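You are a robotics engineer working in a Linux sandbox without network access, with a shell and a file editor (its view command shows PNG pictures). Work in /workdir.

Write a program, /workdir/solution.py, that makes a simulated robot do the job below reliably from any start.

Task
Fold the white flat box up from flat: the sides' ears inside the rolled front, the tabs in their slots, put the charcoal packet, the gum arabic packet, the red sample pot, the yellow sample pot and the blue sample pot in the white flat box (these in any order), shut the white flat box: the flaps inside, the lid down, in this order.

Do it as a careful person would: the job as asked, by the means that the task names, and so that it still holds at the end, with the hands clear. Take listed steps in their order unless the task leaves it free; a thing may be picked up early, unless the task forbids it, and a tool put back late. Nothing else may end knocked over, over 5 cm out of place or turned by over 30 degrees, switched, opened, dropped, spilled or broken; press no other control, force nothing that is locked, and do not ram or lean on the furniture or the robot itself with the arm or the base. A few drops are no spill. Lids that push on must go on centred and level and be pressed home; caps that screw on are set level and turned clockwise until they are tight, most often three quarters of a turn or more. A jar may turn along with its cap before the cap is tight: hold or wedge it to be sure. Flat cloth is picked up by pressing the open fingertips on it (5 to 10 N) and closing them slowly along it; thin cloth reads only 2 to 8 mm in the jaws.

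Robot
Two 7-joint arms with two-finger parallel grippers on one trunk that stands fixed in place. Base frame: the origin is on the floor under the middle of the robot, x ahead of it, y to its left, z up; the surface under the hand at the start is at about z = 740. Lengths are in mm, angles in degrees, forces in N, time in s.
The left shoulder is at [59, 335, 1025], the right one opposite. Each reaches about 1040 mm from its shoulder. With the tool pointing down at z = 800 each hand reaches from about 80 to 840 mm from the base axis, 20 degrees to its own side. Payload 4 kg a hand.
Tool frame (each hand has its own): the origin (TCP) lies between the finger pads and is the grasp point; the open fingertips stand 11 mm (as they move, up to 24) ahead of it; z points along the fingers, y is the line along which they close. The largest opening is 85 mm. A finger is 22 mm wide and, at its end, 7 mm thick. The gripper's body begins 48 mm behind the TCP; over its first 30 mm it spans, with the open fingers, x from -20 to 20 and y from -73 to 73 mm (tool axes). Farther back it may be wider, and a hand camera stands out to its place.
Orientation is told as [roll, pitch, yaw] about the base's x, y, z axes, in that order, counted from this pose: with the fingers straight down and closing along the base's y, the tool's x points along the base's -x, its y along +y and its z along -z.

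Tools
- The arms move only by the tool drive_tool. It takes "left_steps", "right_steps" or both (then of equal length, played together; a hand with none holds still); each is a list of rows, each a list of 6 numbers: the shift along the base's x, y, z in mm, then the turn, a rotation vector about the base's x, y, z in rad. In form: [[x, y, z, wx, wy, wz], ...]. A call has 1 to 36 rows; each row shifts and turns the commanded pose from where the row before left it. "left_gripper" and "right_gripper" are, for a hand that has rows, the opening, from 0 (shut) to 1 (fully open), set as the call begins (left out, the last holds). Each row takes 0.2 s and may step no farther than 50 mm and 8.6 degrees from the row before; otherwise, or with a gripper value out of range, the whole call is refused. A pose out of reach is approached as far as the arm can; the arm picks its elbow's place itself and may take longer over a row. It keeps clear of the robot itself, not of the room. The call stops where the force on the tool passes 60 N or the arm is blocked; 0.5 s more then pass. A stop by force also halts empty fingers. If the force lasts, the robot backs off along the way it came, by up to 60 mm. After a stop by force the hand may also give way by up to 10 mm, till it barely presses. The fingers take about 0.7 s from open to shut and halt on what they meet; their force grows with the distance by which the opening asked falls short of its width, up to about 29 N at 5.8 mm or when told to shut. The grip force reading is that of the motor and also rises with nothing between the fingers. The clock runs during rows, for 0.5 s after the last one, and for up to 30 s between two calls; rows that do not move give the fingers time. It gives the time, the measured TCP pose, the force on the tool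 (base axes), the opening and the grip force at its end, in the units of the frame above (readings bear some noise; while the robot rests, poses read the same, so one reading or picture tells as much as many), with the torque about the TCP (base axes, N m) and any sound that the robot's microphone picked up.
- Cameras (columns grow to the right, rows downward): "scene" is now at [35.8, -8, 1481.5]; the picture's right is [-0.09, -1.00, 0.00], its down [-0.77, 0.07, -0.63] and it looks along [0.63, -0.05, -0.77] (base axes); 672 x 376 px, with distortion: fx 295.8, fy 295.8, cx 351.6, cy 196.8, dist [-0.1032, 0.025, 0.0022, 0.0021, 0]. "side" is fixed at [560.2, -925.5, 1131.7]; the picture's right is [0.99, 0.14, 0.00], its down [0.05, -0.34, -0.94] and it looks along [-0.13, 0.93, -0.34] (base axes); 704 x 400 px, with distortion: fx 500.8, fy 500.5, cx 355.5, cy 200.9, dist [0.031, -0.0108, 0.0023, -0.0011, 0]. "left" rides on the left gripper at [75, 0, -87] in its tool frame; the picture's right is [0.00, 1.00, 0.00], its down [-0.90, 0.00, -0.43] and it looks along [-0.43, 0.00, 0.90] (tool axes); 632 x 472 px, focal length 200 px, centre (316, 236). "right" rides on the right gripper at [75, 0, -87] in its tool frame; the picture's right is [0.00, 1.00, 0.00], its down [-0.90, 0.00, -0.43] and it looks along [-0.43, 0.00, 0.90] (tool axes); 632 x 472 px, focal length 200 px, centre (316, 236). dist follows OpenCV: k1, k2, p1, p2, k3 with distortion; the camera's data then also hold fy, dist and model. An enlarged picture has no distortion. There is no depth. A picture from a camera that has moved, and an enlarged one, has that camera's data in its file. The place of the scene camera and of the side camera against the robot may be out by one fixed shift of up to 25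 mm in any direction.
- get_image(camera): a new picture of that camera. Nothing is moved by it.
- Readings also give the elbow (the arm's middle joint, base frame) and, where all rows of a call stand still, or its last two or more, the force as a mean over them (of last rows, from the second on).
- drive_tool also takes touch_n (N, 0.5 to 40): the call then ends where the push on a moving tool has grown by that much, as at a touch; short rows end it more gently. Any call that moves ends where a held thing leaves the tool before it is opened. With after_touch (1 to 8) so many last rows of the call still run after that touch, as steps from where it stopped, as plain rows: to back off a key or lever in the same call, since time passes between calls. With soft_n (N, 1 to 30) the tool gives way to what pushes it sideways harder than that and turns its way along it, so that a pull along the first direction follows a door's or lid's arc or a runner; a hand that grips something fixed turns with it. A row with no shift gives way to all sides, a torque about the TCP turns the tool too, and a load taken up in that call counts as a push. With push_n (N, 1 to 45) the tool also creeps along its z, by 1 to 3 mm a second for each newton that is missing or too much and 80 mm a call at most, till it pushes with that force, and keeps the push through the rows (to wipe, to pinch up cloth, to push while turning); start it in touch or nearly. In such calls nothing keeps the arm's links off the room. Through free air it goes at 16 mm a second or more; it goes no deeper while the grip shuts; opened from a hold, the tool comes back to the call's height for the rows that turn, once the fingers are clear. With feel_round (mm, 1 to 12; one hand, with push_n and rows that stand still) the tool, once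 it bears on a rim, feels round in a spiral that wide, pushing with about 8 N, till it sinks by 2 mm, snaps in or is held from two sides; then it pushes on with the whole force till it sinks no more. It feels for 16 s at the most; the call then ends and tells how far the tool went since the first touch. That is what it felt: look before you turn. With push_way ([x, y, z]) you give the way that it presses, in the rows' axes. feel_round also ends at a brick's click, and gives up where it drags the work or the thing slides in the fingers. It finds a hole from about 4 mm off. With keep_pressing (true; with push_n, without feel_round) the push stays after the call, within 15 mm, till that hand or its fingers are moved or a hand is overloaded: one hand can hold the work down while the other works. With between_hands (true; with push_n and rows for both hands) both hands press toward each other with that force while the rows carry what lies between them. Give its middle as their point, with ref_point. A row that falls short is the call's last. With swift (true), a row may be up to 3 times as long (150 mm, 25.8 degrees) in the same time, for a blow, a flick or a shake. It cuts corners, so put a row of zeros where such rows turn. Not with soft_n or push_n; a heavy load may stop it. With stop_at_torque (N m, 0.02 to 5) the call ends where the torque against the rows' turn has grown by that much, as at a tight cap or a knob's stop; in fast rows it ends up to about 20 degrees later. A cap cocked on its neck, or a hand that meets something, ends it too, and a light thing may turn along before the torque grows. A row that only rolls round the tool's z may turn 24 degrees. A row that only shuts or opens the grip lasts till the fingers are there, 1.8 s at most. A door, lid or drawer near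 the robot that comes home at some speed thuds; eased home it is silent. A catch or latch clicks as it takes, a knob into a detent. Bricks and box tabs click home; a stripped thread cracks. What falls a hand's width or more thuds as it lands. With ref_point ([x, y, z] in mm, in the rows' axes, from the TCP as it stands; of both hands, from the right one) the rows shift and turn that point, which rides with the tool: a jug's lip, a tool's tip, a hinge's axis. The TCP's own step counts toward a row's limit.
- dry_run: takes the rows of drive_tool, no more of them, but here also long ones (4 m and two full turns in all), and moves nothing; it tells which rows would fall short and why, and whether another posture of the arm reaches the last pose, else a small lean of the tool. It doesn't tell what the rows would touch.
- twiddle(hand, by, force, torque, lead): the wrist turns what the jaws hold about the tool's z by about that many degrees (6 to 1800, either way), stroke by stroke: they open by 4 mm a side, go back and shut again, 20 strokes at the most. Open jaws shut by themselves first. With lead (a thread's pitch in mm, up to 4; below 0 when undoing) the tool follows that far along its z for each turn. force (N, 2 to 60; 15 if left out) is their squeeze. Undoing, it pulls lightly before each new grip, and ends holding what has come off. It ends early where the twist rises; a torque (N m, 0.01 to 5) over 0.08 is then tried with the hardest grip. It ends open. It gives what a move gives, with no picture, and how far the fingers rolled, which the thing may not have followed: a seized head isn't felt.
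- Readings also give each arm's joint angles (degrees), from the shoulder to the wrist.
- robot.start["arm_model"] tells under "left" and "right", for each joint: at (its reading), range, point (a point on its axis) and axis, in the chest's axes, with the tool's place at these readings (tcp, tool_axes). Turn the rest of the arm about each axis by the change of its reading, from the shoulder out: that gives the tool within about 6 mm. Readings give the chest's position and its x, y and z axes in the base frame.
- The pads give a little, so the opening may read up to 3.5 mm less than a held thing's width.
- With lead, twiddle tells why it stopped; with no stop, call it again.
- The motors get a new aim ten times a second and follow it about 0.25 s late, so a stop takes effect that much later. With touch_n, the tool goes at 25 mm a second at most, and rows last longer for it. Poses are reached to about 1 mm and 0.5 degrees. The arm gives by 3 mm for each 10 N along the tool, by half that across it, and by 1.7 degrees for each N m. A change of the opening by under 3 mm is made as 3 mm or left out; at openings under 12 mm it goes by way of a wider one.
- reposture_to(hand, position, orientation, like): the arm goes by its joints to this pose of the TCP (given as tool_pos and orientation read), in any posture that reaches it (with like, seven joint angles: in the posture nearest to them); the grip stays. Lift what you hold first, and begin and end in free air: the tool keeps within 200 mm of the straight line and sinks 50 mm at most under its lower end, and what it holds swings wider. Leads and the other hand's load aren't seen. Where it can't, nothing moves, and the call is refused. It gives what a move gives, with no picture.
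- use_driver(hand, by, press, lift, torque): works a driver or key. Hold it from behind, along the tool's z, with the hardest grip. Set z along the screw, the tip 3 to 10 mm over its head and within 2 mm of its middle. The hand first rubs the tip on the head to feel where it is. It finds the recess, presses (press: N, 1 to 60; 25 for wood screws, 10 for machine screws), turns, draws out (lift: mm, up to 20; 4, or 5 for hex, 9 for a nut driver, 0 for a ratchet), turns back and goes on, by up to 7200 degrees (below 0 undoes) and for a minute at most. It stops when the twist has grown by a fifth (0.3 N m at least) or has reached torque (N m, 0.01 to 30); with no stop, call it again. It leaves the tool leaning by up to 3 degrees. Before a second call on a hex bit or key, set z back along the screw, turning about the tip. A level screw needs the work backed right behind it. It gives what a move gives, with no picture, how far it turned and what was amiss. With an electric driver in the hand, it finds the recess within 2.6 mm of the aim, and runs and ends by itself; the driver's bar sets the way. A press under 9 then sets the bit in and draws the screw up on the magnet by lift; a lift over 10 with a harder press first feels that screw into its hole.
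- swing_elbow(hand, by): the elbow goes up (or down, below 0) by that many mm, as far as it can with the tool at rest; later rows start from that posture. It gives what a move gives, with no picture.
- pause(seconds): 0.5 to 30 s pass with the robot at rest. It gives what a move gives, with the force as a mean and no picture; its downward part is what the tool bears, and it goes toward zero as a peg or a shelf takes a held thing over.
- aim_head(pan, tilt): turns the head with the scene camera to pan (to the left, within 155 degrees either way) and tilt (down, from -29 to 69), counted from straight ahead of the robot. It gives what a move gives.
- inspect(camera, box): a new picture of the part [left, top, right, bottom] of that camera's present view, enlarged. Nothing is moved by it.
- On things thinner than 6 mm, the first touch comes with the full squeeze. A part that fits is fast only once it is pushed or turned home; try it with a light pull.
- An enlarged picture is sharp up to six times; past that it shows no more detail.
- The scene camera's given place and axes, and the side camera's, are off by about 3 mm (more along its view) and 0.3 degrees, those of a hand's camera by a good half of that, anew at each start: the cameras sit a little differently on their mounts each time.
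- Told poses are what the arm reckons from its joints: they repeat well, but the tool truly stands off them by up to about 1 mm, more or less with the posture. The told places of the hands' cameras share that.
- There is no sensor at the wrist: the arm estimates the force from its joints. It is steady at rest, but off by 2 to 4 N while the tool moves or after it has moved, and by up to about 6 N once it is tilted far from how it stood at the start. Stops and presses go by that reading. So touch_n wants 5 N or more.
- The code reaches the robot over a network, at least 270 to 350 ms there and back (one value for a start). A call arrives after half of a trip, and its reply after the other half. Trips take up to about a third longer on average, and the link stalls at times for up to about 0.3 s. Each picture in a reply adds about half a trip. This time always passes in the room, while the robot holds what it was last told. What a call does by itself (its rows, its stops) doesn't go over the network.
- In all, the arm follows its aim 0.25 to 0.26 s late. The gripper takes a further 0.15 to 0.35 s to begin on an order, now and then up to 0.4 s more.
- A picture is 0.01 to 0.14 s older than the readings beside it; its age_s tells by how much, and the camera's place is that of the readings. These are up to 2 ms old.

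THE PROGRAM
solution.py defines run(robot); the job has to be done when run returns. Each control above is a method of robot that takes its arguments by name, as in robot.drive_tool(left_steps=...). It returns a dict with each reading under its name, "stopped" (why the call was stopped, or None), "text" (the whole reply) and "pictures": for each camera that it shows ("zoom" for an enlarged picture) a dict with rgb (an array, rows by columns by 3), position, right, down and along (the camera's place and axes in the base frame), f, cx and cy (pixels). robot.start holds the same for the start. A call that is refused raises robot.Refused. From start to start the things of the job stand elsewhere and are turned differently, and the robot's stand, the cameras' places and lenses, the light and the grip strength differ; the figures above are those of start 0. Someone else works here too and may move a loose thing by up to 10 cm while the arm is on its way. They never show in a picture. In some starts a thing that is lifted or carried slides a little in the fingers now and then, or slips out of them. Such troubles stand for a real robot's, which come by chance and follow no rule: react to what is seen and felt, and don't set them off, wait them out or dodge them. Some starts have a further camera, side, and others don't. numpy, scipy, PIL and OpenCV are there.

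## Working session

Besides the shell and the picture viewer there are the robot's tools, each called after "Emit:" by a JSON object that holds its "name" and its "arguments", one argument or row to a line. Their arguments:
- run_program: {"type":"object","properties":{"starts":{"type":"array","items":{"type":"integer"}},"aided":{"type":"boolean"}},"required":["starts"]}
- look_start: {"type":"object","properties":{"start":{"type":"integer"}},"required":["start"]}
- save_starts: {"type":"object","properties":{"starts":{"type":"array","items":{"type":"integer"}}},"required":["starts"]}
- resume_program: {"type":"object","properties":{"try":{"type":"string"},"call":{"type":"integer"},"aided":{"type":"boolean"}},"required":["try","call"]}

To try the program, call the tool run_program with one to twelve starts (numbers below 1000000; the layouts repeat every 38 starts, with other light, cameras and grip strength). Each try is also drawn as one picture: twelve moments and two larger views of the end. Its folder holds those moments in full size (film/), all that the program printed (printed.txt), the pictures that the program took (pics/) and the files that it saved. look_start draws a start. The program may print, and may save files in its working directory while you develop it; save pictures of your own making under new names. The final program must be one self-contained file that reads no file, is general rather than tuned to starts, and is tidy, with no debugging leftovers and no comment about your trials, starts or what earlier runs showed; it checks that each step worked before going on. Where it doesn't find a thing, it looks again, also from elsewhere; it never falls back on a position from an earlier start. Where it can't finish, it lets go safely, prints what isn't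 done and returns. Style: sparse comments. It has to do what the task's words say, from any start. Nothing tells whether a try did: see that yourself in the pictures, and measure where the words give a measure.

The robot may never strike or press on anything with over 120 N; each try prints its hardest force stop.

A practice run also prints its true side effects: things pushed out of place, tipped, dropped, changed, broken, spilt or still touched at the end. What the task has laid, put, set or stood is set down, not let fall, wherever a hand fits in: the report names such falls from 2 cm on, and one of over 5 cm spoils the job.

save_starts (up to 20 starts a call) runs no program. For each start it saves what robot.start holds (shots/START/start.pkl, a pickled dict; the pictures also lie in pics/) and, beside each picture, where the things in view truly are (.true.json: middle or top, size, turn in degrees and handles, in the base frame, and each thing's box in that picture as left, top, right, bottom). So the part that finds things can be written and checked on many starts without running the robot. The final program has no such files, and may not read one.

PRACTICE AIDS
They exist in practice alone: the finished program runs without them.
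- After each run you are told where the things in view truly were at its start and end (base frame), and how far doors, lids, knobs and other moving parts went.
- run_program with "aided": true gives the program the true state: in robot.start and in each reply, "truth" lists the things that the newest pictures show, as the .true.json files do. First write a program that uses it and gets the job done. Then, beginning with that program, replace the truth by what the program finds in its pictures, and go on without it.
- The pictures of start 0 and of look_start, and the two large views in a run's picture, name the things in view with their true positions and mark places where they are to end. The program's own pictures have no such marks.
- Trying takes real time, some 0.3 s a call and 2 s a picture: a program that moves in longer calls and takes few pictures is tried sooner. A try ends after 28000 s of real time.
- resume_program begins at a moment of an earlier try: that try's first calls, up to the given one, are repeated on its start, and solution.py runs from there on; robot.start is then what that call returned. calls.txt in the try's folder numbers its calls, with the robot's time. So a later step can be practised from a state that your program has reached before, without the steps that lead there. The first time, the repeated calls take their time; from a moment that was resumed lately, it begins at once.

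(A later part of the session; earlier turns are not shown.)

Emit:
{"name": "run_program", "arguments": {
  "starts": [76,77,78,79,80,81,82,83,84,85,86,87],
  "aided": false
}}

```text
start 76: the program ran to its end; ended at 656 s after 332 calls; force stops 0; side effects: none; picture: runs/075_start76/film.png
truly, at the start (base frame, mm): white flat box middle [619.0, -5.0, 741.0], turned 179.0 degrees; charcoal packet middle [639.0, -393.0, 757.0], turned -88.0 degrees; white flat box inside top [619.0, -6.0, 743.0], turned 179.0 degrees; gum arabic packet middle [534.0, -397.0, 758.0], turned -88.0 degrees; sample pot middle [728.0, 302.0, 763.0], turned -82.0 degrees; sample pot middle [649.0, 291.0, 763.0], turned -82.0 degrees; sample pot middle [570.0, 280.0, 763.0], turned -82.0 degrees; white flat box right front ear middle [507.0, 101.0, 741.0], turned to -0.0 degrees (shut 90.0, open 0.0); white flat box inner wall middle [622.0, 155.0, 741.0], turned to -0.0 degrees (shut 90.0, open 0.0); white flat box right lid wing middle [510.0, -204.0, 741.0], turned to 0.0 degrees (shut 90.0, open 0.0); white flat box wall top middle [622.0, 126.0, 741.0], turned to -0.0 degrees (shut 90.0, open 0.0); white flat box right back ear middle [502.0, -104.0, 741.0], turned to 0.0 degrees (shut 90.0, open 0.0); white flat box front wall middle [621.0, 98.0, 741.0], turned to -0.0 degrees (shut 90.0, open 0.0); white flat box lid middle [614.0, -204.0, 741.0], turned to 0.0 degrees (shut 90.0, open 0.0); white flat box back wall middle [616.0, -107.0, 741.0], turned to -0.0 degrees (shut 90.0, open 0.0); white flat box right side middle [504.0, -2.0, 741.0], turned to 0.0 degrees (shut 90.0, open 0.0)
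truly, at the end (base frame, mm): white flat box middle [526.0, 15.0, 741.0], turned 180.0 degrees; charcoal packet middle [500.0, 42.0, 752.0], turned 0.0 degrees; white flat box inside top [526.0, 14.0, 743.0], turned 180.0 degrees; gum arabic packet middle [570.0, -17.0, 753.0], turned -90.0 degrees; sample pot middle [521.0, -12.0, 758.0], turned -79.0 degrees; sample pot middle [582.0, 39.0, 758.0], turned -78.0 degrees; sample pot middle [472.0, -10.0, 758.0], turned -76.0 degrees; white flat box wall top middle [527.0, 89.0, 792.0], turned to 93.7 degrees (shut 90.0, open 0.0); white flat box front wall middle [527.0, 92.0, 767.0], turned to 89.5 degrees (shut 90.0, open 0.0); jar board middle [649.0, 291.0, 744.0], turned -82.0 degrees; white flat box inner wall middle [527.0, 85.0, 767.0], turned to 85.5 degrees (shut 90.0, open 0.0); white flat box lid flap middle [527.0, 81.0, 765.0], turned to 90.0 degrees (shut 90.0, open 0.0); white flat box left front ear middle [587.0, 88.0, 767.0], turned to 89.6 degrees (shut 90.0, open 0.0); white flat box right front ear middle [467.0, 89.0, 767.0], turned to 89.6 degrees (shut 90.0, open 0.0); white flat box back wall middle [526.0, -61.0, 767.0], turned to 90.5 degrees (shut 90.0, open 0.0); white flat box lid middle [526.0, 11.0, 789.0], turned to 92.2 degrees (shut 90.0, open 0.0)
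truly, parts that move: white flat box right front ear turns from 90 (shut) to 0 (open) degrees: -0 at the start, -56.9 to 159 on the way, 89.6 at the end; white flat box inner wall turns from 90 (shut) to 0 (open) degrees: -0 at the start, -1.3 to 108.3 on the way, 85.5 at the end; white flat box right lid wing turns from 90 (shut) to 0 (open) degrees: 0 at the start, 0 to 102.2 on the way, 87.9 at the end; white flat box wall top turns from 90 (shut) to 0 (open) degrees: -0 at the start, -0.1 to 119.9 on the way, 93.7 at the end; white flat box right back ear turns from 90 (shut) to 0 (open) degrees: 0 at the start, -56.9 to 159 on the way, 86.2 at the end; white flat box front wall turns from 90 (shut) to 0 (open) degrees: -0 at the start, -0.1 to 90.9 on the way, 89.5 at the end; white flat box lid turns from 90 (shut) to 0 (open) degrees: 0 at the start, -2.6 to 92.2 on the way, 92.2 at the end; white flat box back wall turns from 90 (shut) to 0 (open) degrees: -0 at the start, -1.3 to 90.5 on the way, 90.5 at the end
The box is folded, packed and shut.

start 77: the program ran to its end; ended at 669 s after 351 calls; force stops 0; side effects: none; picture: runs/075_start77/film.png
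truly, at the start (base frame, mm): white flat box middle [621.0, 90.0, 741.0], turned 168.0 degrees; charcoal packet middle [663.0, -300.0, 757.0], turned -82.0 degrees; white flat box inside top [620.0, 89.0, 743.0], turned 168.0 degrees; gum arabic packet middle [559.0, -313.0, 758.0], turned -82.0 degrees; sample pot middle [707.0, 441.0, 763.0], turned -72.0 degrees; sample pot middle [631.0, 417.0, 763.0], turned -72.0 degrees; sample pot middle [554.0, 392.0, 763.0], turned -72.0 degrees; jar board middle [631.0, 417.0, 744.0], turned -72.0 degrees; white flat box right front ear middle [529.0, 214.0, 741.0], turned to -0.0 degrees (shut 90.0, open 0.0); white flat box inner wall middle [653.0, 246.0, 741.0], turned to -0.0 degrees (shut 90.0, open 0.0); white flat box wall top middle [647.0, 219.0, 741.0], turned to -0.0 degrees (shut 90.0, open 0.0); white flat box front wall middle [641.0, 190.0, 741.0], turned to -0.0 degrees (shut 90.0, open 0.0); white flat box lid flap middle [561.0, -195.0, 741.0], turned to 0.0 degrees (shut 90.0, open 0.0); white flat box lid middle [580.0, -105.0, 741.0], turned to 0.0 degrees (shut 90.0, open 0.0); white flat box right lid wing middle [478.0, -87.0, 741.0], turned to 0.0 degrees (shut 90.0, open 0.0); white flat box right side middle [508.0, 114.0, 741.0], turned to 0.0 degrees (shut 90.0, open 0.0)
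truly, at the end (base frame, mm): white flat box middle [553.0, 108.0, 741.0], turned -174.0 degrees; charcoal packet middle [523.0, 131.0, 752.0], turned 7.0 degrees; white flat box inside top [553.0, 107.0, 743.0], turned -174.0 degrees; gum arabic packet middle [599.0, 84.0, 753.0], turned -84.0 degrees; sample pot middle [549.0, 81.0, 758.0], turned -75.0 degrees; sample pot middle [607.0, 138.0, 758.0], turned -74.0 degrees; sample pot middle [501.0, 76.0, 758.0], turned -73.0 degrees; white flat box wall top middle [545.0, 181.0, 792.0], turned to 93.3 degrees (shut 90.0, open 0.0); white flat box front wall middle [544.0, 185.0, 767.0], turned to 89.5 degrees (shut 90.0, open 0.0); jar board middle [631.0, 417.0, 744.0], turned -72.0 degrees; white flat box inner wall middle [545.0, 178.0, 767.0], turned to 85.9 degrees (shut 90.0, open 0.0); white flat box lid flap middle [546.0, 174.0, 765.0], turned to 90.0 degrees (shut 90.0, open 0.0); white flat box left front ear middle [604.0, 188.0, 767.0], turned to 89.6 degrees (shut 90.0, open 0.0); white flat box right front ear middle [485.0, 175.0, 767.0], turned to 89.6 degrees (shut 90.0, open 0.0); white flat box back wall middle [561.0, 32.0, 767.0], turned to 90.5 degrees (shut 90.0, open 0.0); white flat box lid middle [553.0, 104.0, 789.0], turned to 92.2 degrees (shut 90.0, open 0.0)
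truly, parts that move: white flat box right front ear turns from 90 (shut) to 0 (open) degrees: -0 at the start, -67.7 to 159.1 on the way, 89.6 at the end; white flat box inner wall turns from 90 (shut) to 0 (open) degrees: -0 at the start, -1.2 to 108.2 on the way, 85.9 at the end; white flat box wall top turns from 90 (shut) to 0 (open) degrees: -0 at the start, -0 to 121.5 on the way, 93.3 at the end; white flat box front wall turns from 90 (shut) to 0 (open) degrees: -0 at the start, -0.1 to 91.2 on the way, 89.5 at the end; white flat box lid flap turns from 90 (shut) to 0 (open) degrees: 0 at the start, 0 to 170 on the way, 90 at the end; white flat box lid turns from 90 (shut) to 0 (open) degrees: 0 at the start, -1.3 to 92.2 on the way, 92.2 at the end; white flat box right lid wing turns from 90 (shut) to 0 (open) degrees: 0 at the start, 0 to 103.2 on the way, 87.9 at the end; white flat box right side turns from 90 (shut) to 0 (open) degrees: 0 at the start, 0 to 158.6 on the way, 89.6 at the end
The box is folded, packed and shut.

start 78: the program ran to its end; ended at 656 s after 326 calls; force stops 0; side effects: none; picture: runs/075_start78/film.png
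truly, at the start (base frame, mm): white flat box middle [531.0, -18.0, 741.0], turned 177.0 degrees; charcoal packet middle [529.0, -405.0, 757.0], turned -85.0 degrees; white flat box inside top [530.0, -19.0, 743.0], turned 177.0 degrees; gum arabic packet middle [424.0, -414.0, 758.0], turned -85.0 degrees; sample pot middle [581.0, 272.0, 763.0], turned -117.0 degrees; sample pot middle [509.0, 308.0, 763.0], turned -117.0 degrees; sample pot middle [438.0, 344.0, 763.0], turned -117.0 degrees; white flat box inner wall middle [538.0, 142.0, 741.0], turned to -0.0 degrees (shut 90.0, open 0.0); white flat box wall top middle [536.0, 113.0, 741.0], turned to -0.0 degrees (shut 90.0, open 0.0); white flat box front wall middle [535.0, 84.0, 741.0], turned to -0.0 degrees (shut 90.0, open 0.0); white flat box right back ear middle [412.0, -114.0, 741.0], turned to 0.0 degrees (shut 90.0, open 0.0); jar board middle [509.0, 308.0, 744.0], turned -117.0 degrees; white flat box right front ear middle [421.0, 90.0, 741.0], turned to -0.0 degrees (shut 90.0, open 0.0); white flat box back wall middle [526.0, -120.0, 741.0], turned to -0.0 degrees (shut 90.0, open 0.0); white flat box right lid wing middle [418.0, -215.0, 741.0], turned to 0.0 degrees (shut 90.0, open 0.0); white flat box lid middle [522.0, -217.0, 741.0], turned to 0.0 degrees (shut 90.0, open 0.0)
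truly, at the end (base frame, mm): white flat box middle [526.0, 12.0, 741.0], turned -179.0 degrees; charcoal packet middle [500.0, 37.0, 752.0], turned 2.0 degrees; white flat box inside top [526.0, 11.0, 743.0], turned -179.0 degrees; gum arabic packet middle [571.0, -19.0, 753.0], turned -89.0 degrees; sample pot middle [519.0, -15.0, 758.0], turned -108.0 degrees; sample pot middle [580.0, 37.0, 758.0], turned -112.0 degrees; sample pot middle [471.0, -15.0, 758.0], turned -117.0 degrees; jar board middle [509.0, 308.0, 744.0], turned -117.0 degrees; white flat box wall top middle [524.0, 86.0, 792.0], turned to 93.9 degrees (shut 90.0, open 0.0); white flat box front wall middle [524.0, 89.0, 767.0], turned to 89.5 degrees (shut 90.0, open 0.0); white flat box inner wall middle [524.0, 82.0, 767.0], turned to 85.3 degrees (shut 90.0, open 0.0); white flat box lid flap middle [524.0, 78.0, 765.0], turned to 91.3 degrees (shut 90.0, open 0.0); white flat box left front ear middle [584.0, 87.0, 767.0], turned to 89.6 degrees (shut 90.0, open 0.0); white flat box right front ear middle [464.0, 84.0, 767.0], turned to 89.6 degrees (shut 90.0, open 0.0); white flat box back wall middle [528.0, -64.0, 767.0], turned to 90.5 degrees (shut 90.0, open 0.0); white flat box lid middle [526.0, 8.0, 789.0], turned to 92.2 degrees (shut 90.0, open 0.0)
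truly, parts that move: white flat box inner wall turns from 90 (shut) to 0 (open) degrees: -0 at the start, -1.3 to 109.1 on the way, 85.3 at the end; white flat box wall top turns from 90 (shut) to 0 (open) degrees: -0 at the start, -0 to 120.8 on the way, 93.9 at the end; white flat box front wall turns from 90 (shut) to 0 (open) degrees: -0 at the start, -0 to 90.8 on the way, 89.5 at the end; white flat box right back ear turns from 90 (shut) to 0 (open) degrees: 0 at the start, -64.7 to 158.4 on the way, 85.4 at the end; white flat box right front ear turns from 90 (shut) to 0 (open) degrees: -0 at the start, -64.8 to 158.8 on the way, 89.6 at the end; white flat box back wall turns from 90 (shut) to 0 (open) degrees: -0 at the start, -2.2 to 90.5 on the way, 90.5 at the end; white flat box right lid wing turns from 90 (shut) to 0 (open) degrees: 0 at the start, 0 to 101.1 on the way, 87.9 at the end; white flat box lid turns from 90 (shut) to 0 (open) degrees: 0 at the start, -2.6 to 92.2 on the way, 92.2 at the end
The box is folded, packed and shut.

start 79: the program ran to its end; ended at 682 s after 334 calls; force stops 0; side effects: none; picture: runs/075_start79/film.png
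truly, at the start (base frame, mm): white flat box middle [593.0, 87.0, 741.0], turned -154.0 degrees; charcoal packet middle [620.0, -310.0, 757.0], turned -89.0 degrees; white flat box inside top [593.0, 85.0, 743.0], turned -154.0 degrees; gum arabic packet middle [515.0, -312.0, 758.0], turned -89.0 degrees; sample pot middle [667.0, 434.0, 763.0], turned -76.0 degrees; sample pot middle [589.0, 414.0, 763.0], turned -76.0 degrees; sample pot middle [511.0, 395.0, 763.0], turned -76.0 degrees; white flat box right lid wing middle [587.0, -141.0, 741.0], turned to 0.0 degrees (shut 90.0, open 0.0); white flat box right back ear middle [534.0, -54.0, 741.0], turned to 0.0 degrees (shut 90.0, open 0.0); white flat box lid middle [679.0, -93.0, 741.0], turned to 0.0 degrees (shut 90.0, open 0.0); white flat box back wall middle [637.0, -5.0, 741.0], turned to -0.0 degrees (shut 90.0, open 0.0); white flat box right side middle [489.0, 37.0, 741.0], turned to 0.0 degrees (shut 90.0, open 0.0); white flat box inner wall middle [523.0, 231.0, 741.0], turned to -0.0 degrees (shut 90.0, open 0.0); goods board middle [565.0, -311.0, 744.0], turned -89.0 degrees; white flat box wall top middle [536.0, 205.0, 741.0], turned to -0.0 degrees (shut 90.0, open 0.0); white flat box lid flap middle [719.0, -176.0, 741.0], turned to 0.0 degrees (shut 90.0, open 0.0)
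truly, at the end (base frame, mm): white flat box middle [547.0, 108.0, 741.0], turned 177.0 degrees; charcoal packet middle [524.0, 135.0, 752.0], turned -3.0 degrees; white flat box inside top [547.0, 107.0, 743.0], turned 177.0 degrees; gum arabic packet middle [589.0, 73.0, 753.0], turned -94.0 degrees; sample pot middle [540.0, 81.0, 758.0], turned -88.0 degrees; sample pot middle [603.0, 129.0, 758.0], turned -87.0 degrees; sample pot middle [490.0, 84.0, 758.0], turned -87.0 degrees; jar board middle [589.0, 414.0, 744.0], turned -76.0 degrees; white flat box wall top middle [551.0, 182.0, 792.0], turned to 93.4 degrees (shut 90.0, open 0.0); white flat box front wall middle [551.0, 185.0, 767.0], turned to 89.5 degrees (shut 90.0, open 0.0); white flat box inner wall middle [551.0, 178.0, 767.0], turned to 85.8 degrees (shut 90.0, open 0.0); white flat box lid flap middle [551.0, 174.0, 765.0], turned to 90.1 degrees (shut 90.0, open 0.0); white flat box right front ear middle [491.0, 185.0, 767.0], turned to 89.6 degrees (shut 90.0, open 0.0); white flat box left front ear middle [611.0, 178.0, 767.0], turned to 89.6 degrees (shut 90.0, open 0.0); white flat box back wall middle [543.0, 32.0, 767.0], turned to 90.5 degrees (shut 90.0, open 0.0); white flat box lid middle [547.0, 104.0, 789.0], turned to 92.2 degrees (shut 90.0, open 0.0)
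truly, parts that move: white flat box right lid wing turns from 90 (shut) to 0 (open) degrees: 0 at the start, 0 to 101.4 on the way, 87.9 at the end; white flat box right back ear turns from 90 (shut) to 0 (open) degrees: 0 at the start, -40.9 to 158.8 on the way, 86.4 at the end; white flat box lid turns from 90 (shut) to 0 (open) degrees: 0 at the start, -2.7 to 92.2 on the way, 92.2 at the end; white flat box back wall turns from 90 (shut) to 0 (open) degrees: -0 at the start, -0.5 to 90.5 on the way, 90.5 at the end; white flat box right side turns from 90 (shut) to 0 (open) degrees: 0 at the start, 0 to 151.1 on the way, 89.6 at the end; white flat box inner wall turns from 90 (shut) to 0 (open) degrees: -0 at the start, -0.4 to 108.1 on the way, 85.8 at the end; white flat box wall top turns from 90 (shut) to 0 (open) degrees: -0 at the start, -0 to 119.8 on the way, 93.4 at the end; white flat box lid flap turns from 90 (shut) to 0 (open) degrees: 0 at the start, 0 to 170.5 on the way, 90.1 at the end
The box is folded, packed and shut.

start 80: the program ran to its end; ended at 618 s after 318 calls; force stops 0; side effects: none; picture: runs/075_start80/film.png
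truly, at the start (base frame, mm): white flat box middle [617.0, 33.0, 741.0], turned 178.0 degrees; charcoal packet middle [618.0, -368.0, 757.0], turned -53.0 degrees; white flat box inside top [617.0, 32.0, 743.0], turned 178.0 degrees; gum arabic packet middle [534.0, -431.0, 758.0], turned -53.0 degrees; sample pot middle [696.0, 368.0, 763.0], turned -85.0 degrees; sample pot middle [616.0, 361.0, 763.0], turned -85.0 degrees; sample pot middle [537.0, 355.0, 763.0], turned -85.0 degrees; white flat box right lid wing middle [506.0, -165.0, 741.0], turned to 0.0 degrees (shut 90.0, open 0.0); white flat box lid middle [610.0, -166.0, 741.0], turned to 0.0 degrees (shut 90.0, open 0.0); white flat box right back ear middle [499.0, -64.0, 741.0], turned to 0.0 degrees (shut 90.0, open 0.0); white flat box lid flap middle [607.0, -258.0, 741.0], turned to 0.0 degrees (shut 90.0, open 0.0); white flat box back wall middle [613.0, -69.0, 741.0], turned to -0.0 degrees (shut 90.0, open 0.0); white flat box left lid wing middle [714.0, -172.0, 741.0], turned to 0.0 degrees (shut 90.0, open 0.0); white flat box right side middle [502.0, 37.0, 741.0], turned to 0.0 degrees (shut 90.0, open 0.0); white flat box right front ear middle [506.0, 140.0, 741.0], turned to -0.0 degrees (shut 90.0, open 0.0); white flat box left back ear middle [728.0, -72.0, 741.0], turned to 0.0 degrees (shut 90.0, open 0.0)
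truly, at the end (base frame, mm): white flat box middle [568.0, 56.0, 741.0], turned -176.0 degrees; charcoal packet middle [541.0, 80.0, 752.0], turned 4.0 degrees; white flat box inside top [568.0, 55.0, 743.0], turned -176.0 degrees; gum arabic packet middle [613.0, 28.0, 753.0], turned -86.0 degrees; sample pot middle [564.0, 30.0, 758.0], turned -84.0 degrees; sample pot middle [621.0, 86.0, 758.0], turned -84.0 degrees; sample pot middle [515.0, 27.0, 758.0], turned -83.0 degrees; jar board middle [616.0, 361.0, 744.0], turned -85.0 degrees; white flat box wall top middle [562.0, 130.0, 792.0], turned to 92.8 degrees (shut 90.0, open 0.0); white flat box front wall middle [562.0, 133.0, 767.0], turned to 89.5 degrees (shut 90.0, open 0.0); white flat box inner wall middle [563.0, 126.0, 767.0], turned to 86.4 degrees (shut 90.0, open 0.0); white flat box lid flap middle [563.0, 121.0, 765.0], turned to 90.9 degrees (shut 90.0, open 0.0); white flat box left front ear middle [622.0, 134.0, 767.0], turned to 89.6 degrees (shut 90.0, open 0.0); white flat box right front ear middle [503.0, 125.0, 767.0], turned to 89.6 degrees (shut 90.0, open 0.0); white flat box back wall middle [574.0, -20.0, 767.0], turned to 90.5 degrees (shut 90.0, open 0.0); white flat box right back ear middle [513.0, -21.0, 767.0], turned to 90.0 degrees (shut 90.0, open 0.0)
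truly, parts that move: white flat box right lid wing turns from 90 (shut) to 0 (open) degrees: 0 at the start, 0 to 102.6 on the way, 87.9 at the end; white flat box lid turns from 90 (shut) to 0 (open) degrees: 0 at the start, -2.6 to 92.2 on the way, 92.2 at the end; white flat box right back ear turns from 90 (shut) to 0 (open) degrees: 0 at the start, -75.1 to 159 on the way, 90 at the end; white flat box lid flap turns from 90 (shut) to 0 (open) degrees: 0 at the start, 0 to 171.1 on the way, 90.9 at the end; white flat box back wall turns from 90 (shut) to 0 (open) degrees: -0 at the start, -1.9 to 90.5 on the way, 90.5 at the end; white flat box left lid wing turns from 90 (shut) to 0 (open) degrees: 0 at the start, 0 to 172 on the way, 91.4 at the end; white flat box right side turns from 90 (shut) to 0 (open) degrees: 0 at the start, 0 to 160.4 on the way, 89.7 at the end; white flat box right front ear turns from 90 (shut) to 0 (open) degrees: -0 at the start, -75.2 to 160.8 on the way, 89.6 at the end
The box is folded, packed and shut.

start 81: the program ran to its end; ended at 617 s after 326 calls; force stops 0; side effects: none; picture: runs/075_start81/film.png
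truly, at the start (base frame, mm): white flat box middle [583.0, -3.0, 741.0], turned 175.0 degrees; charcoal packet middle [609.0, -417.0, 757.0], turned -99.0 degrees; white flat box inside top [583.0, -5.0, 743.0], turned 175.0 degrees; gum arabic packet middle [505.0, -401.0, 758.0], turned -99.0 degrees; sample pot middle [684.0, 295.0, 763.0], turned -85.0 degrees; sample pot middle [604.0, 289.0, 763.0], turned -85.0 degrees; sample pot middle [524.0, 282.0, 763.0], turned -85.0 degrees; white flat box right front ear middle [477.0, 108.0, 741.0], turned to -0.0 degrees (shut 90.0, open 0.0); white flat box inner wall middle [596.0, 156.0, 741.0], turned to -0.0 degrees (shut 90.0, open 0.0); white flat box wall top middle [594.0, 128.0, 741.0], turned to -0.0 degrees (shut 90.0, open 0.0); white flat box front wall middle [591.0, 99.0, 741.0], turned to -0.0 degrees (shut 90.0, open 0.0); jar board middle [604.0, 289.0, 744.0], turned -85.0 degrees; white flat box right side middle [469.0, 6.0, 741.0], turned to 0.0 degrees (shut 90.0, open 0.0); white flat box right lid wing middle [463.0, -197.0, 741.0], turned to 0.0 degrees (shut 90.0, open 0.0); white flat box lid flap middle [560.0, -294.0, 741.0], turned to 0.0 degrees (shut 90.0, open 0.0); white flat box lid middle [567.0, -202.0, 741.0], turned to 0.0 degrees (shut 90.0, open 0.0)
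truly, at the end (base frame, mm): white flat box middle [537.0, 18.0, 741.0], turned -178.0 degrees; charcoal packet middle [509.0, 43.0, 752.0], turned 2.0 degrees; white flat box inside top [537.0, 16.0, 743.0], turned -178.0 degrees; gum arabic packet middle [583.0, -13.0, 753.0], turned -88.0 degrees; sample pot middle [533.0, -10.0, 758.0], turned -79.0 degrees; sample pot middle [591.0, 43.0, 758.0], turned -78.0 degrees; sample pot middle [483.0, -10.0, 758.0], turned -117.0 degrees; jar board middle [604.0, 289.0, 744.0], turned -85.0 degrees; white flat box wall top middle [535.0, 91.0, 793.0], turned to 90.5 degrees (shut 90.0, open 0.0); white flat box front wall middle [535.0, 95.0, 767.0], turned to 89.4 degrees (shut 90.0, open 0.0); white flat box inner wall middle [535.0, 87.0, 767.0], turned to 88.7 degrees (shut 90.0, open 0.0); white flat box lid flap middle [535.0, 84.0, 765.0], turned to 89.4 degrees (shut 90.0, open 0.0); white flat box left front ear middle [595.0, 93.0, 767.0], turned to 89.6 degrees (shut 90.0, open 0.0); white flat box right front ear middle [475.0, 89.0, 767.0], turned to 89.6 degrees (shut 90.0, open 0.0); white flat box back wall middle [540.0, -59.0, 767.0], turned to 90.5 degrees (shut 90.0, open 0.0); white flat box lid middle [537.0, 13.0, 789.0], turned to 92.2 degrees (shut 90.0, open 0.0)
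truly, parts that move: white flat box right front ear turns from 90 (shut) to 0 (open) degrees: -0 at the start, -45.6 to 159.9 on the way, 89.6 at the end; white flat box inner wall turns from 90 (shut) to 0 (open) degrees: -0 at the start, -1.3 to 122.2 on the way, 88.7 at the end; white flat box wall top turns from 90 (shut) to 0 (open) degrees: -0 at the start, -0 to 95 on the way, 90.5 at the end; white flat box front wall turns from 90 (shut) to 0 (open) degrees: -0 at the start, -0 to 91.1 on the way, 89.4 at the end; white flat box right side turns from 90 (shut) to 0 (open) degrees: 0 at the start, 0 to 152.4 on the way, 89.5 at the end; white flat box right lid wing turns from 90 (shut) to 0 (open) degrees: 0 at the start, 0 to 100.6 on the way, 87.9 at the end; white flat box lid flap turns from 90 (shut) to 0 (open) degrees: 0 at the start, 0 to 170.3 on the way, 89.4 at the end; white flat box lid turns from 90 (shut) to 0 (open) degrees: 0 at the start, -0.6 to 92.2 on the way, 92.2 at the end
The box is folded, packed and shut.

start 82: the program ran to its end; ended at 648 s after 319 calls; force stops 0; side effects: none; picture: runs/075_start82/film.png
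truly, at the start (base frame, mm): white flat box middle [597.0, -2.0, 741.0], turned -176.0 degrees; charcoal packet middle [685.0, -416.0, 757.0], turned -50.0 degrees; white flat box inside top [597.0, -3.0, 743.0], turned -176.0 degrees; gum arabic packet middle [605.0, -483.0, 758.0], turned -50.0 degrees; sample pot middle [700.0, 292.0, 763.0], turned -97.0 degrees; sample pot middle [621.0, 302.0, 763.0], turned -97.0 degrees; sample pot middle [541.0, 312.0, 763.0], turned -97.0 degrees; white flat box right lid wing middle [508.0, -211.0, 741.0], turned to 0.0 degrees (shut 90.0, open 0.0); white flat box inner wall middle [585.0, 158.0, 741.0], turned to -0.0 degrees (shut 90.0, open 0.0); jar board middle [621.0, 302.0, 744.0], turned -97.0 degrees; white flat box right front ear middle [475.0, 92.0, 741.0], turned to -0.0 degrees (shut 90.0, open 0.0); white flat box wall top middle [587.0, 129.0, 741.0], turned to -0.0 degrees (shut 90.0, open 0.0); white flat box right back ear middle [490.0, -111.0, 741.0], turned to 0.0 degrees (shut 90.0, open 0.0); white flat box lid middle [611.0, -200.0, 741.0], turned to 0.0 degrees (shut 90.0, open 0.0); white flat box front wall middle [589.0, 100.0, 741.0], turned to -0.0 degrees (shut 90.0, open 0.0); white flat box back wall middle [604.0, -104.0, 741.0], turned to -0.0 degrees (shut 90.0, open 0.0)
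truly, at the end (base frame, mm): white flat box middle [549.0, 27.0, 741.0], turned -176.0 degrees; charcoal packet middle [520.0, 48.0, 752.0], turned 4.0 degrees; white flat box inside top [549.0, 25.0, 743.0], turned -176.0 degrees; gum arabic packet middle [594.0, -2.0, 753.0], turned -86.0 degrees; sample pot middle [544.0, 1.0, 758.0], turned -89.0 degrees; sample pot middle [600.0, 56.0, 758.0], turned -90.0 degrees; sample pot middle [496.0, -4.0, 758.0], turned -91.0 degrees; jar board middle [621.0, 302.0, 744.0], turned -97.0 degrees; white flat box wall top middle [543.0, 100.0, 792.0], turned to 93.4 degrees (shut 90.0, open 0.0); white flat box front wall middle [543.0, 103.0, 767.0], turned to 89.5 degrees (shut 90.0, open 0.0); white flat box inner wall middle [543.0, 96.0, 767.0], turned to 85.8 degrees (shut 90.0, open 0.0); white flat box lid flap middle [544.0, 92.0, 765.0], turned to 90.2 degrees (shut 90.0, open 0.0); white flat box left front ear middle [603.0, 104.0, 767.0], turned to 89.6 degrees (shut 90.0, open 0.0); white flat box right front ear middle [483.0, 95.0, 767.0], turned to 89.6 degrees (shut 90.0, open 0.0); white flat box back wall middle [555.0, -49.0, 767.0], turned to 90.5 degrees (shut 90.0, open 0.0); white flat box lid middle [549.0, 22.0, 789.0], turned to 92.2 degrees (shut 90.0, open 0.0)
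truly, parts that move: white flat box right lid wing turns from 90 (shut) to 0 (open) degrees: 0 at the start, 0 to 101.1 on the way, 87.9 at the end; white flat box inner wall turns from 90 (shut) to 0 (open) degrees: -0 at the start, -1.3 to 108.6 on the way, 85.8 at the end; white flat box right front ear turns from 90 (shut) to 0 (open) degrees: -0 at the start, -43.7 to 158.9 on the way, 89.6 at the end; white flat box wall top turns from 90 (shut) to 0 (open) degrees: -0 at the start, -0 to 116.5 on the way, 93.4 at the end; white flat box right back ear turns from 90 (shut) to 0 (open) degrees: 0 at the start, -43.6 to 160.6 on the way, 87.6 at the end; white flat box lid turns from 90 (shut) to 0 (open) degrees: 0 at the start, -1.1 to 92.2 on the way, 92.2 at the end; white flat box front wall turns from 90 (shut) to 0 (open) degrees: -0 at the start, -0 to 91.2 on the way, 89.5 at the end; white flat box back wall turns from 90 (shut) to 0 (open) degrees: -0 at the start, -1.8 to 90.5 on the way, 90.5 at the end
The box is folded, packed and shut.

start 83: the program ran to its end; ended at 647 s after 329 calls; force stops 0; side effects: none; picture: runs/075_start83/film.png
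truly, at the start (base frame, mm): white flat box middle [601.0, 23.0, 741.0], turned -174.0 degrees; charcoal packet middle [726.0, -381.0, 757.0], turned -69.0 degrees; white flat box inside top [601.0, 21.0, 743.0], turned -174.0 degrees; gum arabic packet middle [628.0, -419.0, 758.0], turned -69.0 degrees; sample pot middle [725.0, 392.0, 763.0], turned -84.0 degrees; sample pot middle [646.0, 383.0, 763.0], turned -84.0 degrees; sample pot middle [566.0, 374.0, 763.0], turned -84.0 degrees; white flat box right back ear middle [497.0, -90.0, 741.0], turned to 0.0 degrees (shut 90.0, open 0.0); white flat box inner wall middle [585.0, 182.0, 741.0], turned to -0.0 degrees (shut 90.0, open 0.0); white flat box right lid wing middle [517.0, -189.0, 741.0], turned to 0.0 degrees (shut 90.0, open 0.0); white flat box right front ear middle [477.0, 114.0, 741.0], turned to -0.0 degrees (shut 90.0, open 0.0); white flat box wall top middle [588.0, 153.0, 741.0], turned to -0.0 degrees (shut 90.0, open 0.0); white flat box right side middle [487.0, 12.0, 741.0], turned to 0.0 degrees (shut 90.0, open 0.0); white flat box front wall middle [591.0, 125.0, 741.0], turned to -0.0 degrees (shut 90.0, open 0.0); white flat box back wall middle [611.0, -79.0, 741.0], turned to -0.0 degrees (shut 90.0, open 0.0); white flat box lid middle [620.0, -175.0, 741.0], turned to 0.0 degrees (shut 90.0, open 0.0)
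truly, at the end (base frame, mm): white flat box middle [568.0, 46.0, 741.0], turned -178.0 degrees; charcoal packet middle [541.0, 70.0, 752.0], turned 2.0 degrees; white flat box inside top [568.0, 44.0, 743.0], turned -178.0 degrees; gum arabic packet middle [611.0, 14.0, 753.0], turned -89.0 degrees; sample pot middle [562.0, 19.0, 758.0], turned -87.0 degrees; sample pot middle [622.0, 72.0, 758.0], turned -87.0 degrees; sample pot middle [513.0, 18.0, 758.0], turned -86.0 degrees; white flat box wall top middle [566.0, 119.0, 792.0], turned to 94.0 degrees (shut 90.0, open 0.0); white flat box front wall middle [566.0, 123.0, 767.0], turned to 89.5 degrees (shut 90.0, open 0.0); white flat box inner wall middle [566.0, 115.0, 767.0], turned to 85.2 degrees (shut 90.0, open 0.0); jar board middle [646.0, 383.0, 744.0], turned -84.0 degrees; white flat box lid flap middle [567.0, 111.0, 765.0], turned to 89.9 degrees (shut 90.0, open 0.0); white flat box left front ear middle [626.0, 121.0, 767.0], turned to 89.6 degrees (shut 90.0, open 0.0); white flat box right front ear middle [506.0, 118.0, 767.0], turned to 89.6 degrees (shut 90.0, open 0.0); white flat box back wall middle [570.0, -31.0, 767.0], turned to 90.5 degrees (shut 90.0, open 0.0); white flat box lid middle [568.0, 41.0, 789.0], turned to 92.2 degrees (shut 90.0, open 0.0)
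truly, parts that move: white flat box right back ear turns from 90 (shut) to 0 (open) degrees: 0 at the start, -41.1 to 159.9 on the way, 86.8 at the end; white flat box inner wall turns from 90 (shut) to 0 (open) degrees: -0 at the start, -1.2 to 109.7 on the way, 85.2 at the end; white flat box right lid wing turns from 90 (shut) to 0 (open) degrees: 0 at the start, 0 to 102.6 on the way, 87.9 at the end; white flat box right front ear turns from 90 (shut) to 0 (open) degrees: -0 at the start, -41.2 to 159.2 on the way, 89.6 at the end; white flat box wall top turns from 90 (shut) to 0 (open) degrees: -0 at the start, -0 to 121.4 on the way, 94 at the end; white flat box right side turns from 90 (shut) to 0 (open) degrees: 0 at the start, 0 to 151.1 on the way, 89.8 at the end; white flat box front wall turns from 90 (shut) to 0 (open) degrees: -0 at the start, -0 to 91.4 on the way, 89.5 at the end; white flat box back wall turns from 90 (shut) to 0 (open) degrees: -0 at the start, -2.4 to 90.5 on the way, 90.5 at the end
The box is folded, packed and shut.

start 84: the program ran to its end; ended at 720 s after 353 calls; force stops 0; side effects: none; picture: runs/075_start84/film.png
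truly, at the start (base frame, mm): white flat box middle [644.0, 93.0, 741.0], turned -171.0 degrees; charcoal packet middle [670.0, -319.0, 757.0], turned -97.0 degrees; white flat box inside top [645.0, 92.0, 743.0], turned -171.0 degrees; gum arabic packet middle [566.0, -306.0, 758.0], turned -97.0 degrees; sample pot middle [763.0, 410.0, 763.0], turned -86.0 degrees; sample pot middle [684.0, 404.0, 763.0], turned -86.0 degrees; sample pot middle [604.0, 399.0, 763.0], turned -86.0 degrees; white flat box right lid wing middle [572.0, -122.0, 741.0], turned to 0.0 degrees (shut 90.0, open 0.0); white flat box right back ear middle [546.0, -24.0, 741.0], turned to 0.0 degrees (shut 90.0, open 0.0); jar board middle [684.0, 404.0, 744.0], turned -86.0 degrees; white flat box inner wall middle [621.0, 251.0, 741.0], turned to -0.0 degrees (shut 90.0, open 0.0); white flat box right side middle [531.0, 76.0, 741.0], turned to 0.0 degrees (shut 90.0, open 0.0); white flat box wall top middle [625.0, 223.0, 741.0], turned to -0.0 degrees (shut 90.0, open 0.0); white flat box lid middle [674.0, -104.0, 741.0], turned to 0.0 degrees (shut 90.0, open 0.0); white flat box right front ear middle [516.0, 178.0, 741.0], turned to -0.0 degrees (shut 90.0, open 0.0); white flat box back wall middle [660.0, -8.0, 741.0], turned to -0.0 degrees (shut 90.0, open 0.0)
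truly, at the end (base frame, mm): white flat box middle [566.0, 82.0, 741.0], turned -166.0 degrees; charcoal packet middle [534.0, 99.0, 752.0], turned 14.0 degrees; white flat box inside top [567.0, 80.0, 743.0], turned -166.0 degrees; gum arabic packet middle [616.0, 59.0, 753.0], turned -76.0 degrees; sample pot middle [566.0, 53.0, 758.0], turned -79.0 degrees; sample pot middle [615.0, 117.0, 758.0], turned -79.0 degrees; sample pot middle [520.0, 42.0, 758.0], turned -80.0 degrees; white flat box wall top middle [549.0, 153.0, 792.0], turned to 94.0 degrees (shut 90.0, open 0.0); white flat box front wall middle [548.0, 156.0, 767.0], turned to 89.5 degrees (shut 90.0, open 0.0); white flat box inner wall middle [550.0, 149.0, 767.0], turned to 85.1 degrees (shut 90.0, open 0.0); white flat box lid flap middle [550.0, 145.0, 765.0], turned to 90.0 degrees (shut 90.0, open 0.0); white flat box right front ear middle [491.0, 139.0, 767.0], turned to 89.6 degrees (shut 90.0, open 0.0); white flat box left front ear middle [607.0, 167.0, 767.0], turned to 89.6 degrees (shut 90.0, open 0.0); white flat box back wall middle [584.0, 7.0, 767.0], turned to 90.5 degrees (shut 90.0, open 0.0); jar board middle [684.0, 404.0, 744.0], turned -86.0 degrees; white flat box lid middle [567.0, 77.0, 789.0], turned to 92.2 degrees (shut 90.0, open 0.0)
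truly, parts that move: white flat box right lid wing turns from 90 (shut) to 0 (open) degrees: 0 at the start, 0 to 102.7 on the way, 87.9 at the end; white flat box right back ear turns from 90 (shut) to 0 (open) degrees: 0 at the start, -39.8 to 158.9 on the way, 86.6 at the end; white flat box inner wall turns from 90 (shut) to 0 (open) degrees: -0 at the start, -1.2 to 108.5 on the way, 85.1 at the end; white flat box right side turns from 90 (shut) to 0 (open) degrees: 0 at the start, 0 to 150.7 on the way, 89.7 at the end; white flat box wall top turns from 90 (shut) to 0 (open) degrees: -0 at the start, -0 to 122.1 on the way, 94 at the end; white flat box lid turns from 90 (shut) to 0 (open) degrees: 0 at the start, -2.6 to 92.2 on the way, 92.2 at the end; white flat box right front ear turns from 90 (shut) to 0 (open) degrees: -0 at the start, -39.9 to 160 on the way, 89.6 at the end; white flat box back wall turns from 90 (shut) to 0 (open) degrees: -0 at the start, -2.4 to 90.5 on the way, 90.5 at the end
put the gum arabic packet in the box: it slipped out of the fingers
The box is folded, packed and shut.

start 85: the program ran to its end; ended at 687 s after 357 calls; force stops 0; side effects: none; picture: runs/075_start85/film.png
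truly, at the start (base frame, mm): white flat box middle [634.0, 139.0, 741.0], turned 174.0 degrees; charcoal packet middle [628.0, -253.0, 757.0], turned -99.0 degrees; white flat box inside top [633.0, 137.0, 743.0], turned 174.0 degrees; gum arabic packet middle [524.0, -236.0, 758.0], turned -99.0 degrees; sample pot middle [678.0, 434.0, 763.0], turned -94.0 degrees; sample pot middle [598.0, 440.0, 763.0], turned -94.0 degrees; sample pot middle [519.0, 446.0, 763.0], turned -94.0 degrees; white flat box right front ear middle [530.0, 252.0, 741.0], turned to -0.0 degrees (shut 90.0, open 0.0); jar board middle [598.0, 440.0, 744.0], turned -94.0 degrees; white flat box inner wall middle [649.0, 298.0, 741.0], turned to -0.0 degrees (shut 90.0, open 0.0); white flat box wall top middle [646.0, 269.0, 741.0], turned to -0.0 degrees (shut 90.0, open 0.0); white flat box right lid wing middle [510.0, -53.0, 741.0], turned to 0.0 degrees (shut 90.0, open 0.0); white flat box front wall middle [644.0, 241.0, 741.0], turned to -0.0 degrees (shut 90.0, open 0.0); white flat box lid middle [614.0, -60.0, 741.0], turned to 0.0 degrees (shut 90.0, open 0.0); white flat box lid flap middle [605.0, -151.0, 741.0], turned to 0.0 degrees (shut 90.0, open 0.0); white flat box right side middle [519.0, 150.0, 741.0], turned to 0.0 degrees (shut 90.0, open 0.0)
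truly, at the end (base frame, mm): white flat box middle [520.0, 294.0, 741.0], turned -167.0 degrees; charcoal packet middle [488.0, 313.0, 752.0], turned 16.0 degrees; white flat box inside top [521.0, 292.0, 743.0], turned -167.0 degrees; gum arabic packet middle [569.0, 276.0, 753.0], turned -79.0 degrees; sample pot middle [521.0, 260.0, 758.0], turned -88.0 degrees; sample pot middle [573.0, 331.0, 758.0], turned -93.0 degrees; sample pot middle [471.0, 250.0, 758.0], turned -95.0 degrees; white flat box lid flap middle [554.0, 150.0, 918.0], turned to 90.2 degrees (shut 90.0, open 0.0); white flat box left lid wing middle [630.0, 193.0, 855.0], turned to 91.5 degrees (shut 90.0, open 0.0); white flat box lid middle [552.0, 158.0, 845.0], turned to 20.2 degrees (shut 90.0, open 0.0); white flat box right lid wing middle [455.0, 149.0, 853.0], turned to 51.9 degrees (shut 90.0, open 0.0); white flat box wall top middle [504.0, 366.0, 792.0], turned to 90.7 degrees (shut 90.0, open 0.0); white flat box left back ear middle [596.0, 236.0, 767.0], turned to 89.5 degrees (shut 90.0, open 0.0); white flat box left side middle [607.0, 314.0, 767.0], turned to 89.8 degrees (shut 90.0, open 0.0); white flat box back wall middle [542.0, 202.0, 760.0], turned to 46.7 degrees (shut 90.0, open 0.0); white flat box right back ear middle [478.0, 208.0, 767.0], turned to 87.9 degrees (shut 90.0, open 0.0)
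truly, parts that move: white flat box right front ear turns from 90 (shut) to 0 (open) degrees: -0 at the start, -49.5 to 158.5 on the way, 89.6 at the end; white flat box inner wall turns from 90 (shut) to 0 (open) degrees: -0 at the start, -1.2 to 108.2 on the way, 88.5 at the end; white flat box wall top turns from 90 (shut) to 0 (open) degrees: -0 at the start, -0.1 to 120.7 on the way, 90.7 at the end; white flat box right lid wing turns from 90 (shut) to 0 (open) degrees: 0 at the start, 0 to 102.1 on the way, 51.9 at the end; white flat box front wall turns from 90 (shut) to 0 (open) degrees: -0 at the start, -0 to 91.2 on the way, 89.4 at the end; white flat box lid turns from 90 (shut) to 0 (open) degrees: 0 at the start, -2.6 to 40.5 on the way, 20.2 at the end; white flat box lid flap turns from 90 (shut) to 0 (open) degrees: 0 at the start, 0 to 170.1 on the way, 90.2 at the end; white flat box right side turns from 90 (shut) to 0 (open) degrees: 0 at the start, 0 to 152.9 on the way, 89.2 at the end
Stopped: the box is not where it can be seen. Not done: shut the box

start 86: the program ran to its end; ended at 659 s after 330 calls; force stops 0; side effects: none; picture: runs/075_start86/film.png
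truly, at the start (base frame, mm): white flat box middle [491.0, -9.0, 741.0], turned 155.0 degrees; charcoal packet middle [544.0, -397.0, 757.0], turned -78.0 degrees; white flat box inside top [491.0, -11.0, 743.0], turned 155.0 degrees; gum arabic packet middle [441.0, -419.0, 758.0], turned -78.0 degrees; sample pot middle [588.0, 377.0, 763.0], turned -56.0 degrees; sample pot middle [521.0, 333.0, 763.0], turned -56.0 degrees; sample pot middle [454.0, 289.0, 763.0], turned -56.0 degrees; jar board middle [521.0, 333.0, 744.0], turned -56.0 degrees; white flat box left lid wing middle [500.0, -237.0, 741.0], turned to 0.0 degrees (shut 90.0, open 0.0); white flat box right front ear middle [431.0, 132.0, 741.0], turned to -0.0 degrees (shut 90.0, open 0.0); white flat box inner wall middle [559.0, 136.0, 741.0], turned to -0.0 degrees (shut 90.0, open 0.0); white flat box lid middle [407.0, -190.0, 741.0], turned to 0.0 degrees (shut 90.0, open 0.0); white flat box left back ear middle [552.0, -150.0, 741.0], turned to 0.0 degrees (shut 90.0, open 0.0); white flat box wall top middle [547.0, 110.0, 741.0], turned to -0.0 degrees (shut 90.0, open 0.0); white flat box lid flap middle [368.0, -274.0, 741.0], turned to 0.0 degrees (shut 90.0, open 0.0); white flat box front wall middle [535.0, 84.0, 741.0], turned to -0.0 degrees (shut 90.0, open 0.0)
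truly, at the end (base frame, mm): white flat box middle [483.0, 12.0, 741.0], turned 180.0 degrees; charcoal packet middle [459.0, 39.0, 752.0], turned -1.0 degrees; white flat box inside top [483.0, 11.0, 743.0], turned 180.0 degrees; gum arabic packet middle [525.0, -19.0, 753.0], turned 90.0 degrees; sample pot middle [479.0, -15.0, 758.0], turned -62.0 degrees; sample pot middle [538.0, 37.0, 758.0], turned -57.0 degrees; sample pot middle [428.0, -14.0, 758.0], turned -50.0 degrees; jar board middle [521.0, 333.0, 744.0], turned -56.0 degrees; white flat box wall top middle [484.0, 86.0, 792.0], turned to 93.6 degrees (shut 90.0, open 0.0); white flat box front wall middle [484.0, 89.0, 767.0], turned to 89.5 degrees (shut 90.0, open 0.0); white flat box inner wall middle [484.0, 82.0, 767.0], turned to 85.6 degrees (shut 90.0, open 0.0); white flat box lid flap middle [484.0, 78.0, 765.0], turned to 91.4 degrees (shut 90.0, open 0.0); white flat box right front ear middle [424.0, 86.0, 767.0], turned to 89.6 degrees (shut 90.0, open 0.0); white flat box left front ear middle [544.0, 86.0, 767.0], turned to 89.6 degrees (shut 90.0, open 0.0); white flat box back wall middle [483.0, -64.0, 767.0], turned to 90.5 degrees (shut 90.0, open 0.0); white flat box lid middle [483.0, 8.0, 789.0], turned to 92.2 degrees (shut 90.0, open 0.0)
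truly, parts that move: white flat box left lid wing turns from 90 (shut) to 0 (open) degrees: 0 at the start, 0 to 172 on the way, 91.7 at the end; white flat box right front ear turns from 90 (shut) to 0 (open) degrees: -0 at the start, -45.2 to 159.4 on the way, 89.6 at the end; white flat box inner wall turns from 90 (shut) to 0 (open) degrees: -0 at the start, -1.6 to 108.3 on the way, 85.6 at the end; white flat box lid turns from 90 (shut) to 0 (open) degrees: 0 at the start, -2.6 to 92.2 on the way, 92.2 at the end; white flat box left back ear turns from 90 (shut) to 0 (open) degrees: 0 at the start, -51.9 to 158.4 on the way, 87.6 at the end; white flat box wall top turns from 90 (shut) to 0 (open) degrees: -0 at the start, -0 to 118.8 on the way, 93.6 at the end; white flat box lid flap turns from 90 (shut) to 0 (open) degrees: 0 at the start, 0 to 172 on the way, 91.4 at the end; white flat box front wall turns from 90 (shut) to 0 (open) degrees: -0 at the start, -0 to 90.8 on the way, 89.5 at the end
The box is folded, packed and shut.

start 87: the program ran to its end; ended at 657 s after 328 calls; force stops 0; side effects: none; picture: runs/075_start87/film.png
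truly, at the start (base frame, mm): white flat box middle [543.0, 93.0, 741.0], turned 175.0 degrees; charcoal packet middle [618.0, -288.0, 757.0], turned -84.0 degrees; white flat box inside top [542.0, 91.0, 743.0], turned 175.0 degrees; gum arabic packet middle [513.0, -299.0, 758.0], turned -84.0 degrees; sample pot middle [660.0, 383.0, 763.0], turned -89.0 degrees; sample pot middle [580.0, 382.0, 763.0], turned -89.0 degrees; sample pot middle [500.0, 381.0, 763.0], turned -89.0 degrees; white flat box right lid wing middle [422.0, -100.0, 741.0], turned to 0.0 degrees (shut 90.0, open 0.0); white flat box lid middle [526.0, -106.0, 741.0], turned to 0.0 degrees (shut 90.0, open 0.0); white flat box right back ear middle [420.0, 1.0, 741.0], turned to 0.0 degrees (shut 90.0, open 0.0); white flat box back wall middle [534.0, -9.0, 741.0], turned to -0.0 degrees (shut 90.0, open 0.0); white flat box lid flap middle [518.0, -198.0, 741.0], turned to 0.0 degrees (shut 90.0, open 0.0); jar board middle [580.0, 382.0, 744.0], turned -89.0 degrees; white flat box left lid wing middle [629.0, -118.0, 741.0], turned to 0.0 degrees (shut 90.0, open 0.0); white flat box right side middle [428.0, 103.0, 741.0], turned to 0.0 degrees (shut 90.0, open 0.0); white flat box inner wall middle [556.0, 252.0, 741.0], turned to -0.0 degrees (shut 90.0, open 0.0)
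truly, at the end (base frame, mm): white flat box middle [538.0, 120.0, 741.0], turned 178.0 degrees; charcoal packet middle [513.0, 143.0, 752.0], turned -2.0 degrees; white flat box inside top [538.0, 118.0, 743.0], turned 178.0 degrees; gum arabic packet middle [581.0, 87.0, 753.0], turned -92.0 degrees; sample pot middle [531.0, 93.0, 758.0], turned -96.0 degrees; sample pot middle [593.0, 143.0, 758.0], turned -97.0 degrees; sample pot middle [481.0, 96.0, 758.0], turned -98.0 degrees; jar board middle [580.0, 382.0, 744.0], turned -89.0 degrees; white flat box wall top middle [540.0, 193.0, 792.0], turned to 93.4 degrees (shut 90.0, open 0.0); white flat box front wall middle [540.0, 196.0, 767.0], turned to 89.5 degrees (shut 90.0, open 0.0); white flat box inner wall middle [540.0, 189.0, 767.0], turned to 85.8 degrees (shut 90.0, open 0.0); white flat box lid flap middle [540.0, 185.0, 765.0], turned to 90.5 degrees (shut 90.0, open 0.0); white flat box left front ear middle [600.0, 191.0, 767.0], turned to 89.6 degrees (shut 90.0, open 0.0); white flat box right front ear middle [480.0, 195.0, 767.0], turned to 89.6 degrees (shut 90.0, open 0.0); white flat box back wall middle [536.0, 43.0, 767.0], turned to 90.5 degrees (shut 90.0, open 0.0); white flat box lid middle [538.0, 115.0, 789.0], turned to 92.2 degrees (shut 90.0, open 0.0)
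truly, parts that move: white flat box right lid wing turns from 90 (shut) to 0 (open) degrees: 0 at the start, 0 to 102.1 on the way, 87.9 at the end; white flat box lid turns from 90 (shut) to 0 (open) degrees: 0 at the start, -2.7 to 92.2 on the way, 92.2 at the end; white flat box right back ear turns from 90 (shut) to 0 (open) degrees: 0 at the start, -35.6 to 158.6 on the way, 85.9 at the end; white flat box back wall turns from 90 (shut) to 0 (open) degrees: -0 at the start, -2.3 to 90.5 on the way, 90.5 at the end; white flat box lid flap turns from 90 (shut) to 0 (open) degrees: 0 at the start, 0 to 170.8 on the way, 90.5 at the end; white flat box left lid wing turns from 90 (shut) to 0 (open) degrees: 0 at the start, 0 to 172 on the way, 91.6 at the end; white flat box right side turns from 90 (shut) to 0 (open) degrees: 0 at the start, 0 to 149.5 on the way, 89.6 at the end; white flat box inner wall turns from 90 (shut) to 0 (open) degrees: -0 at the start, -0.4 to 109.8 on the way, 85.8 at the end
The box is folded, packed and shut.
```

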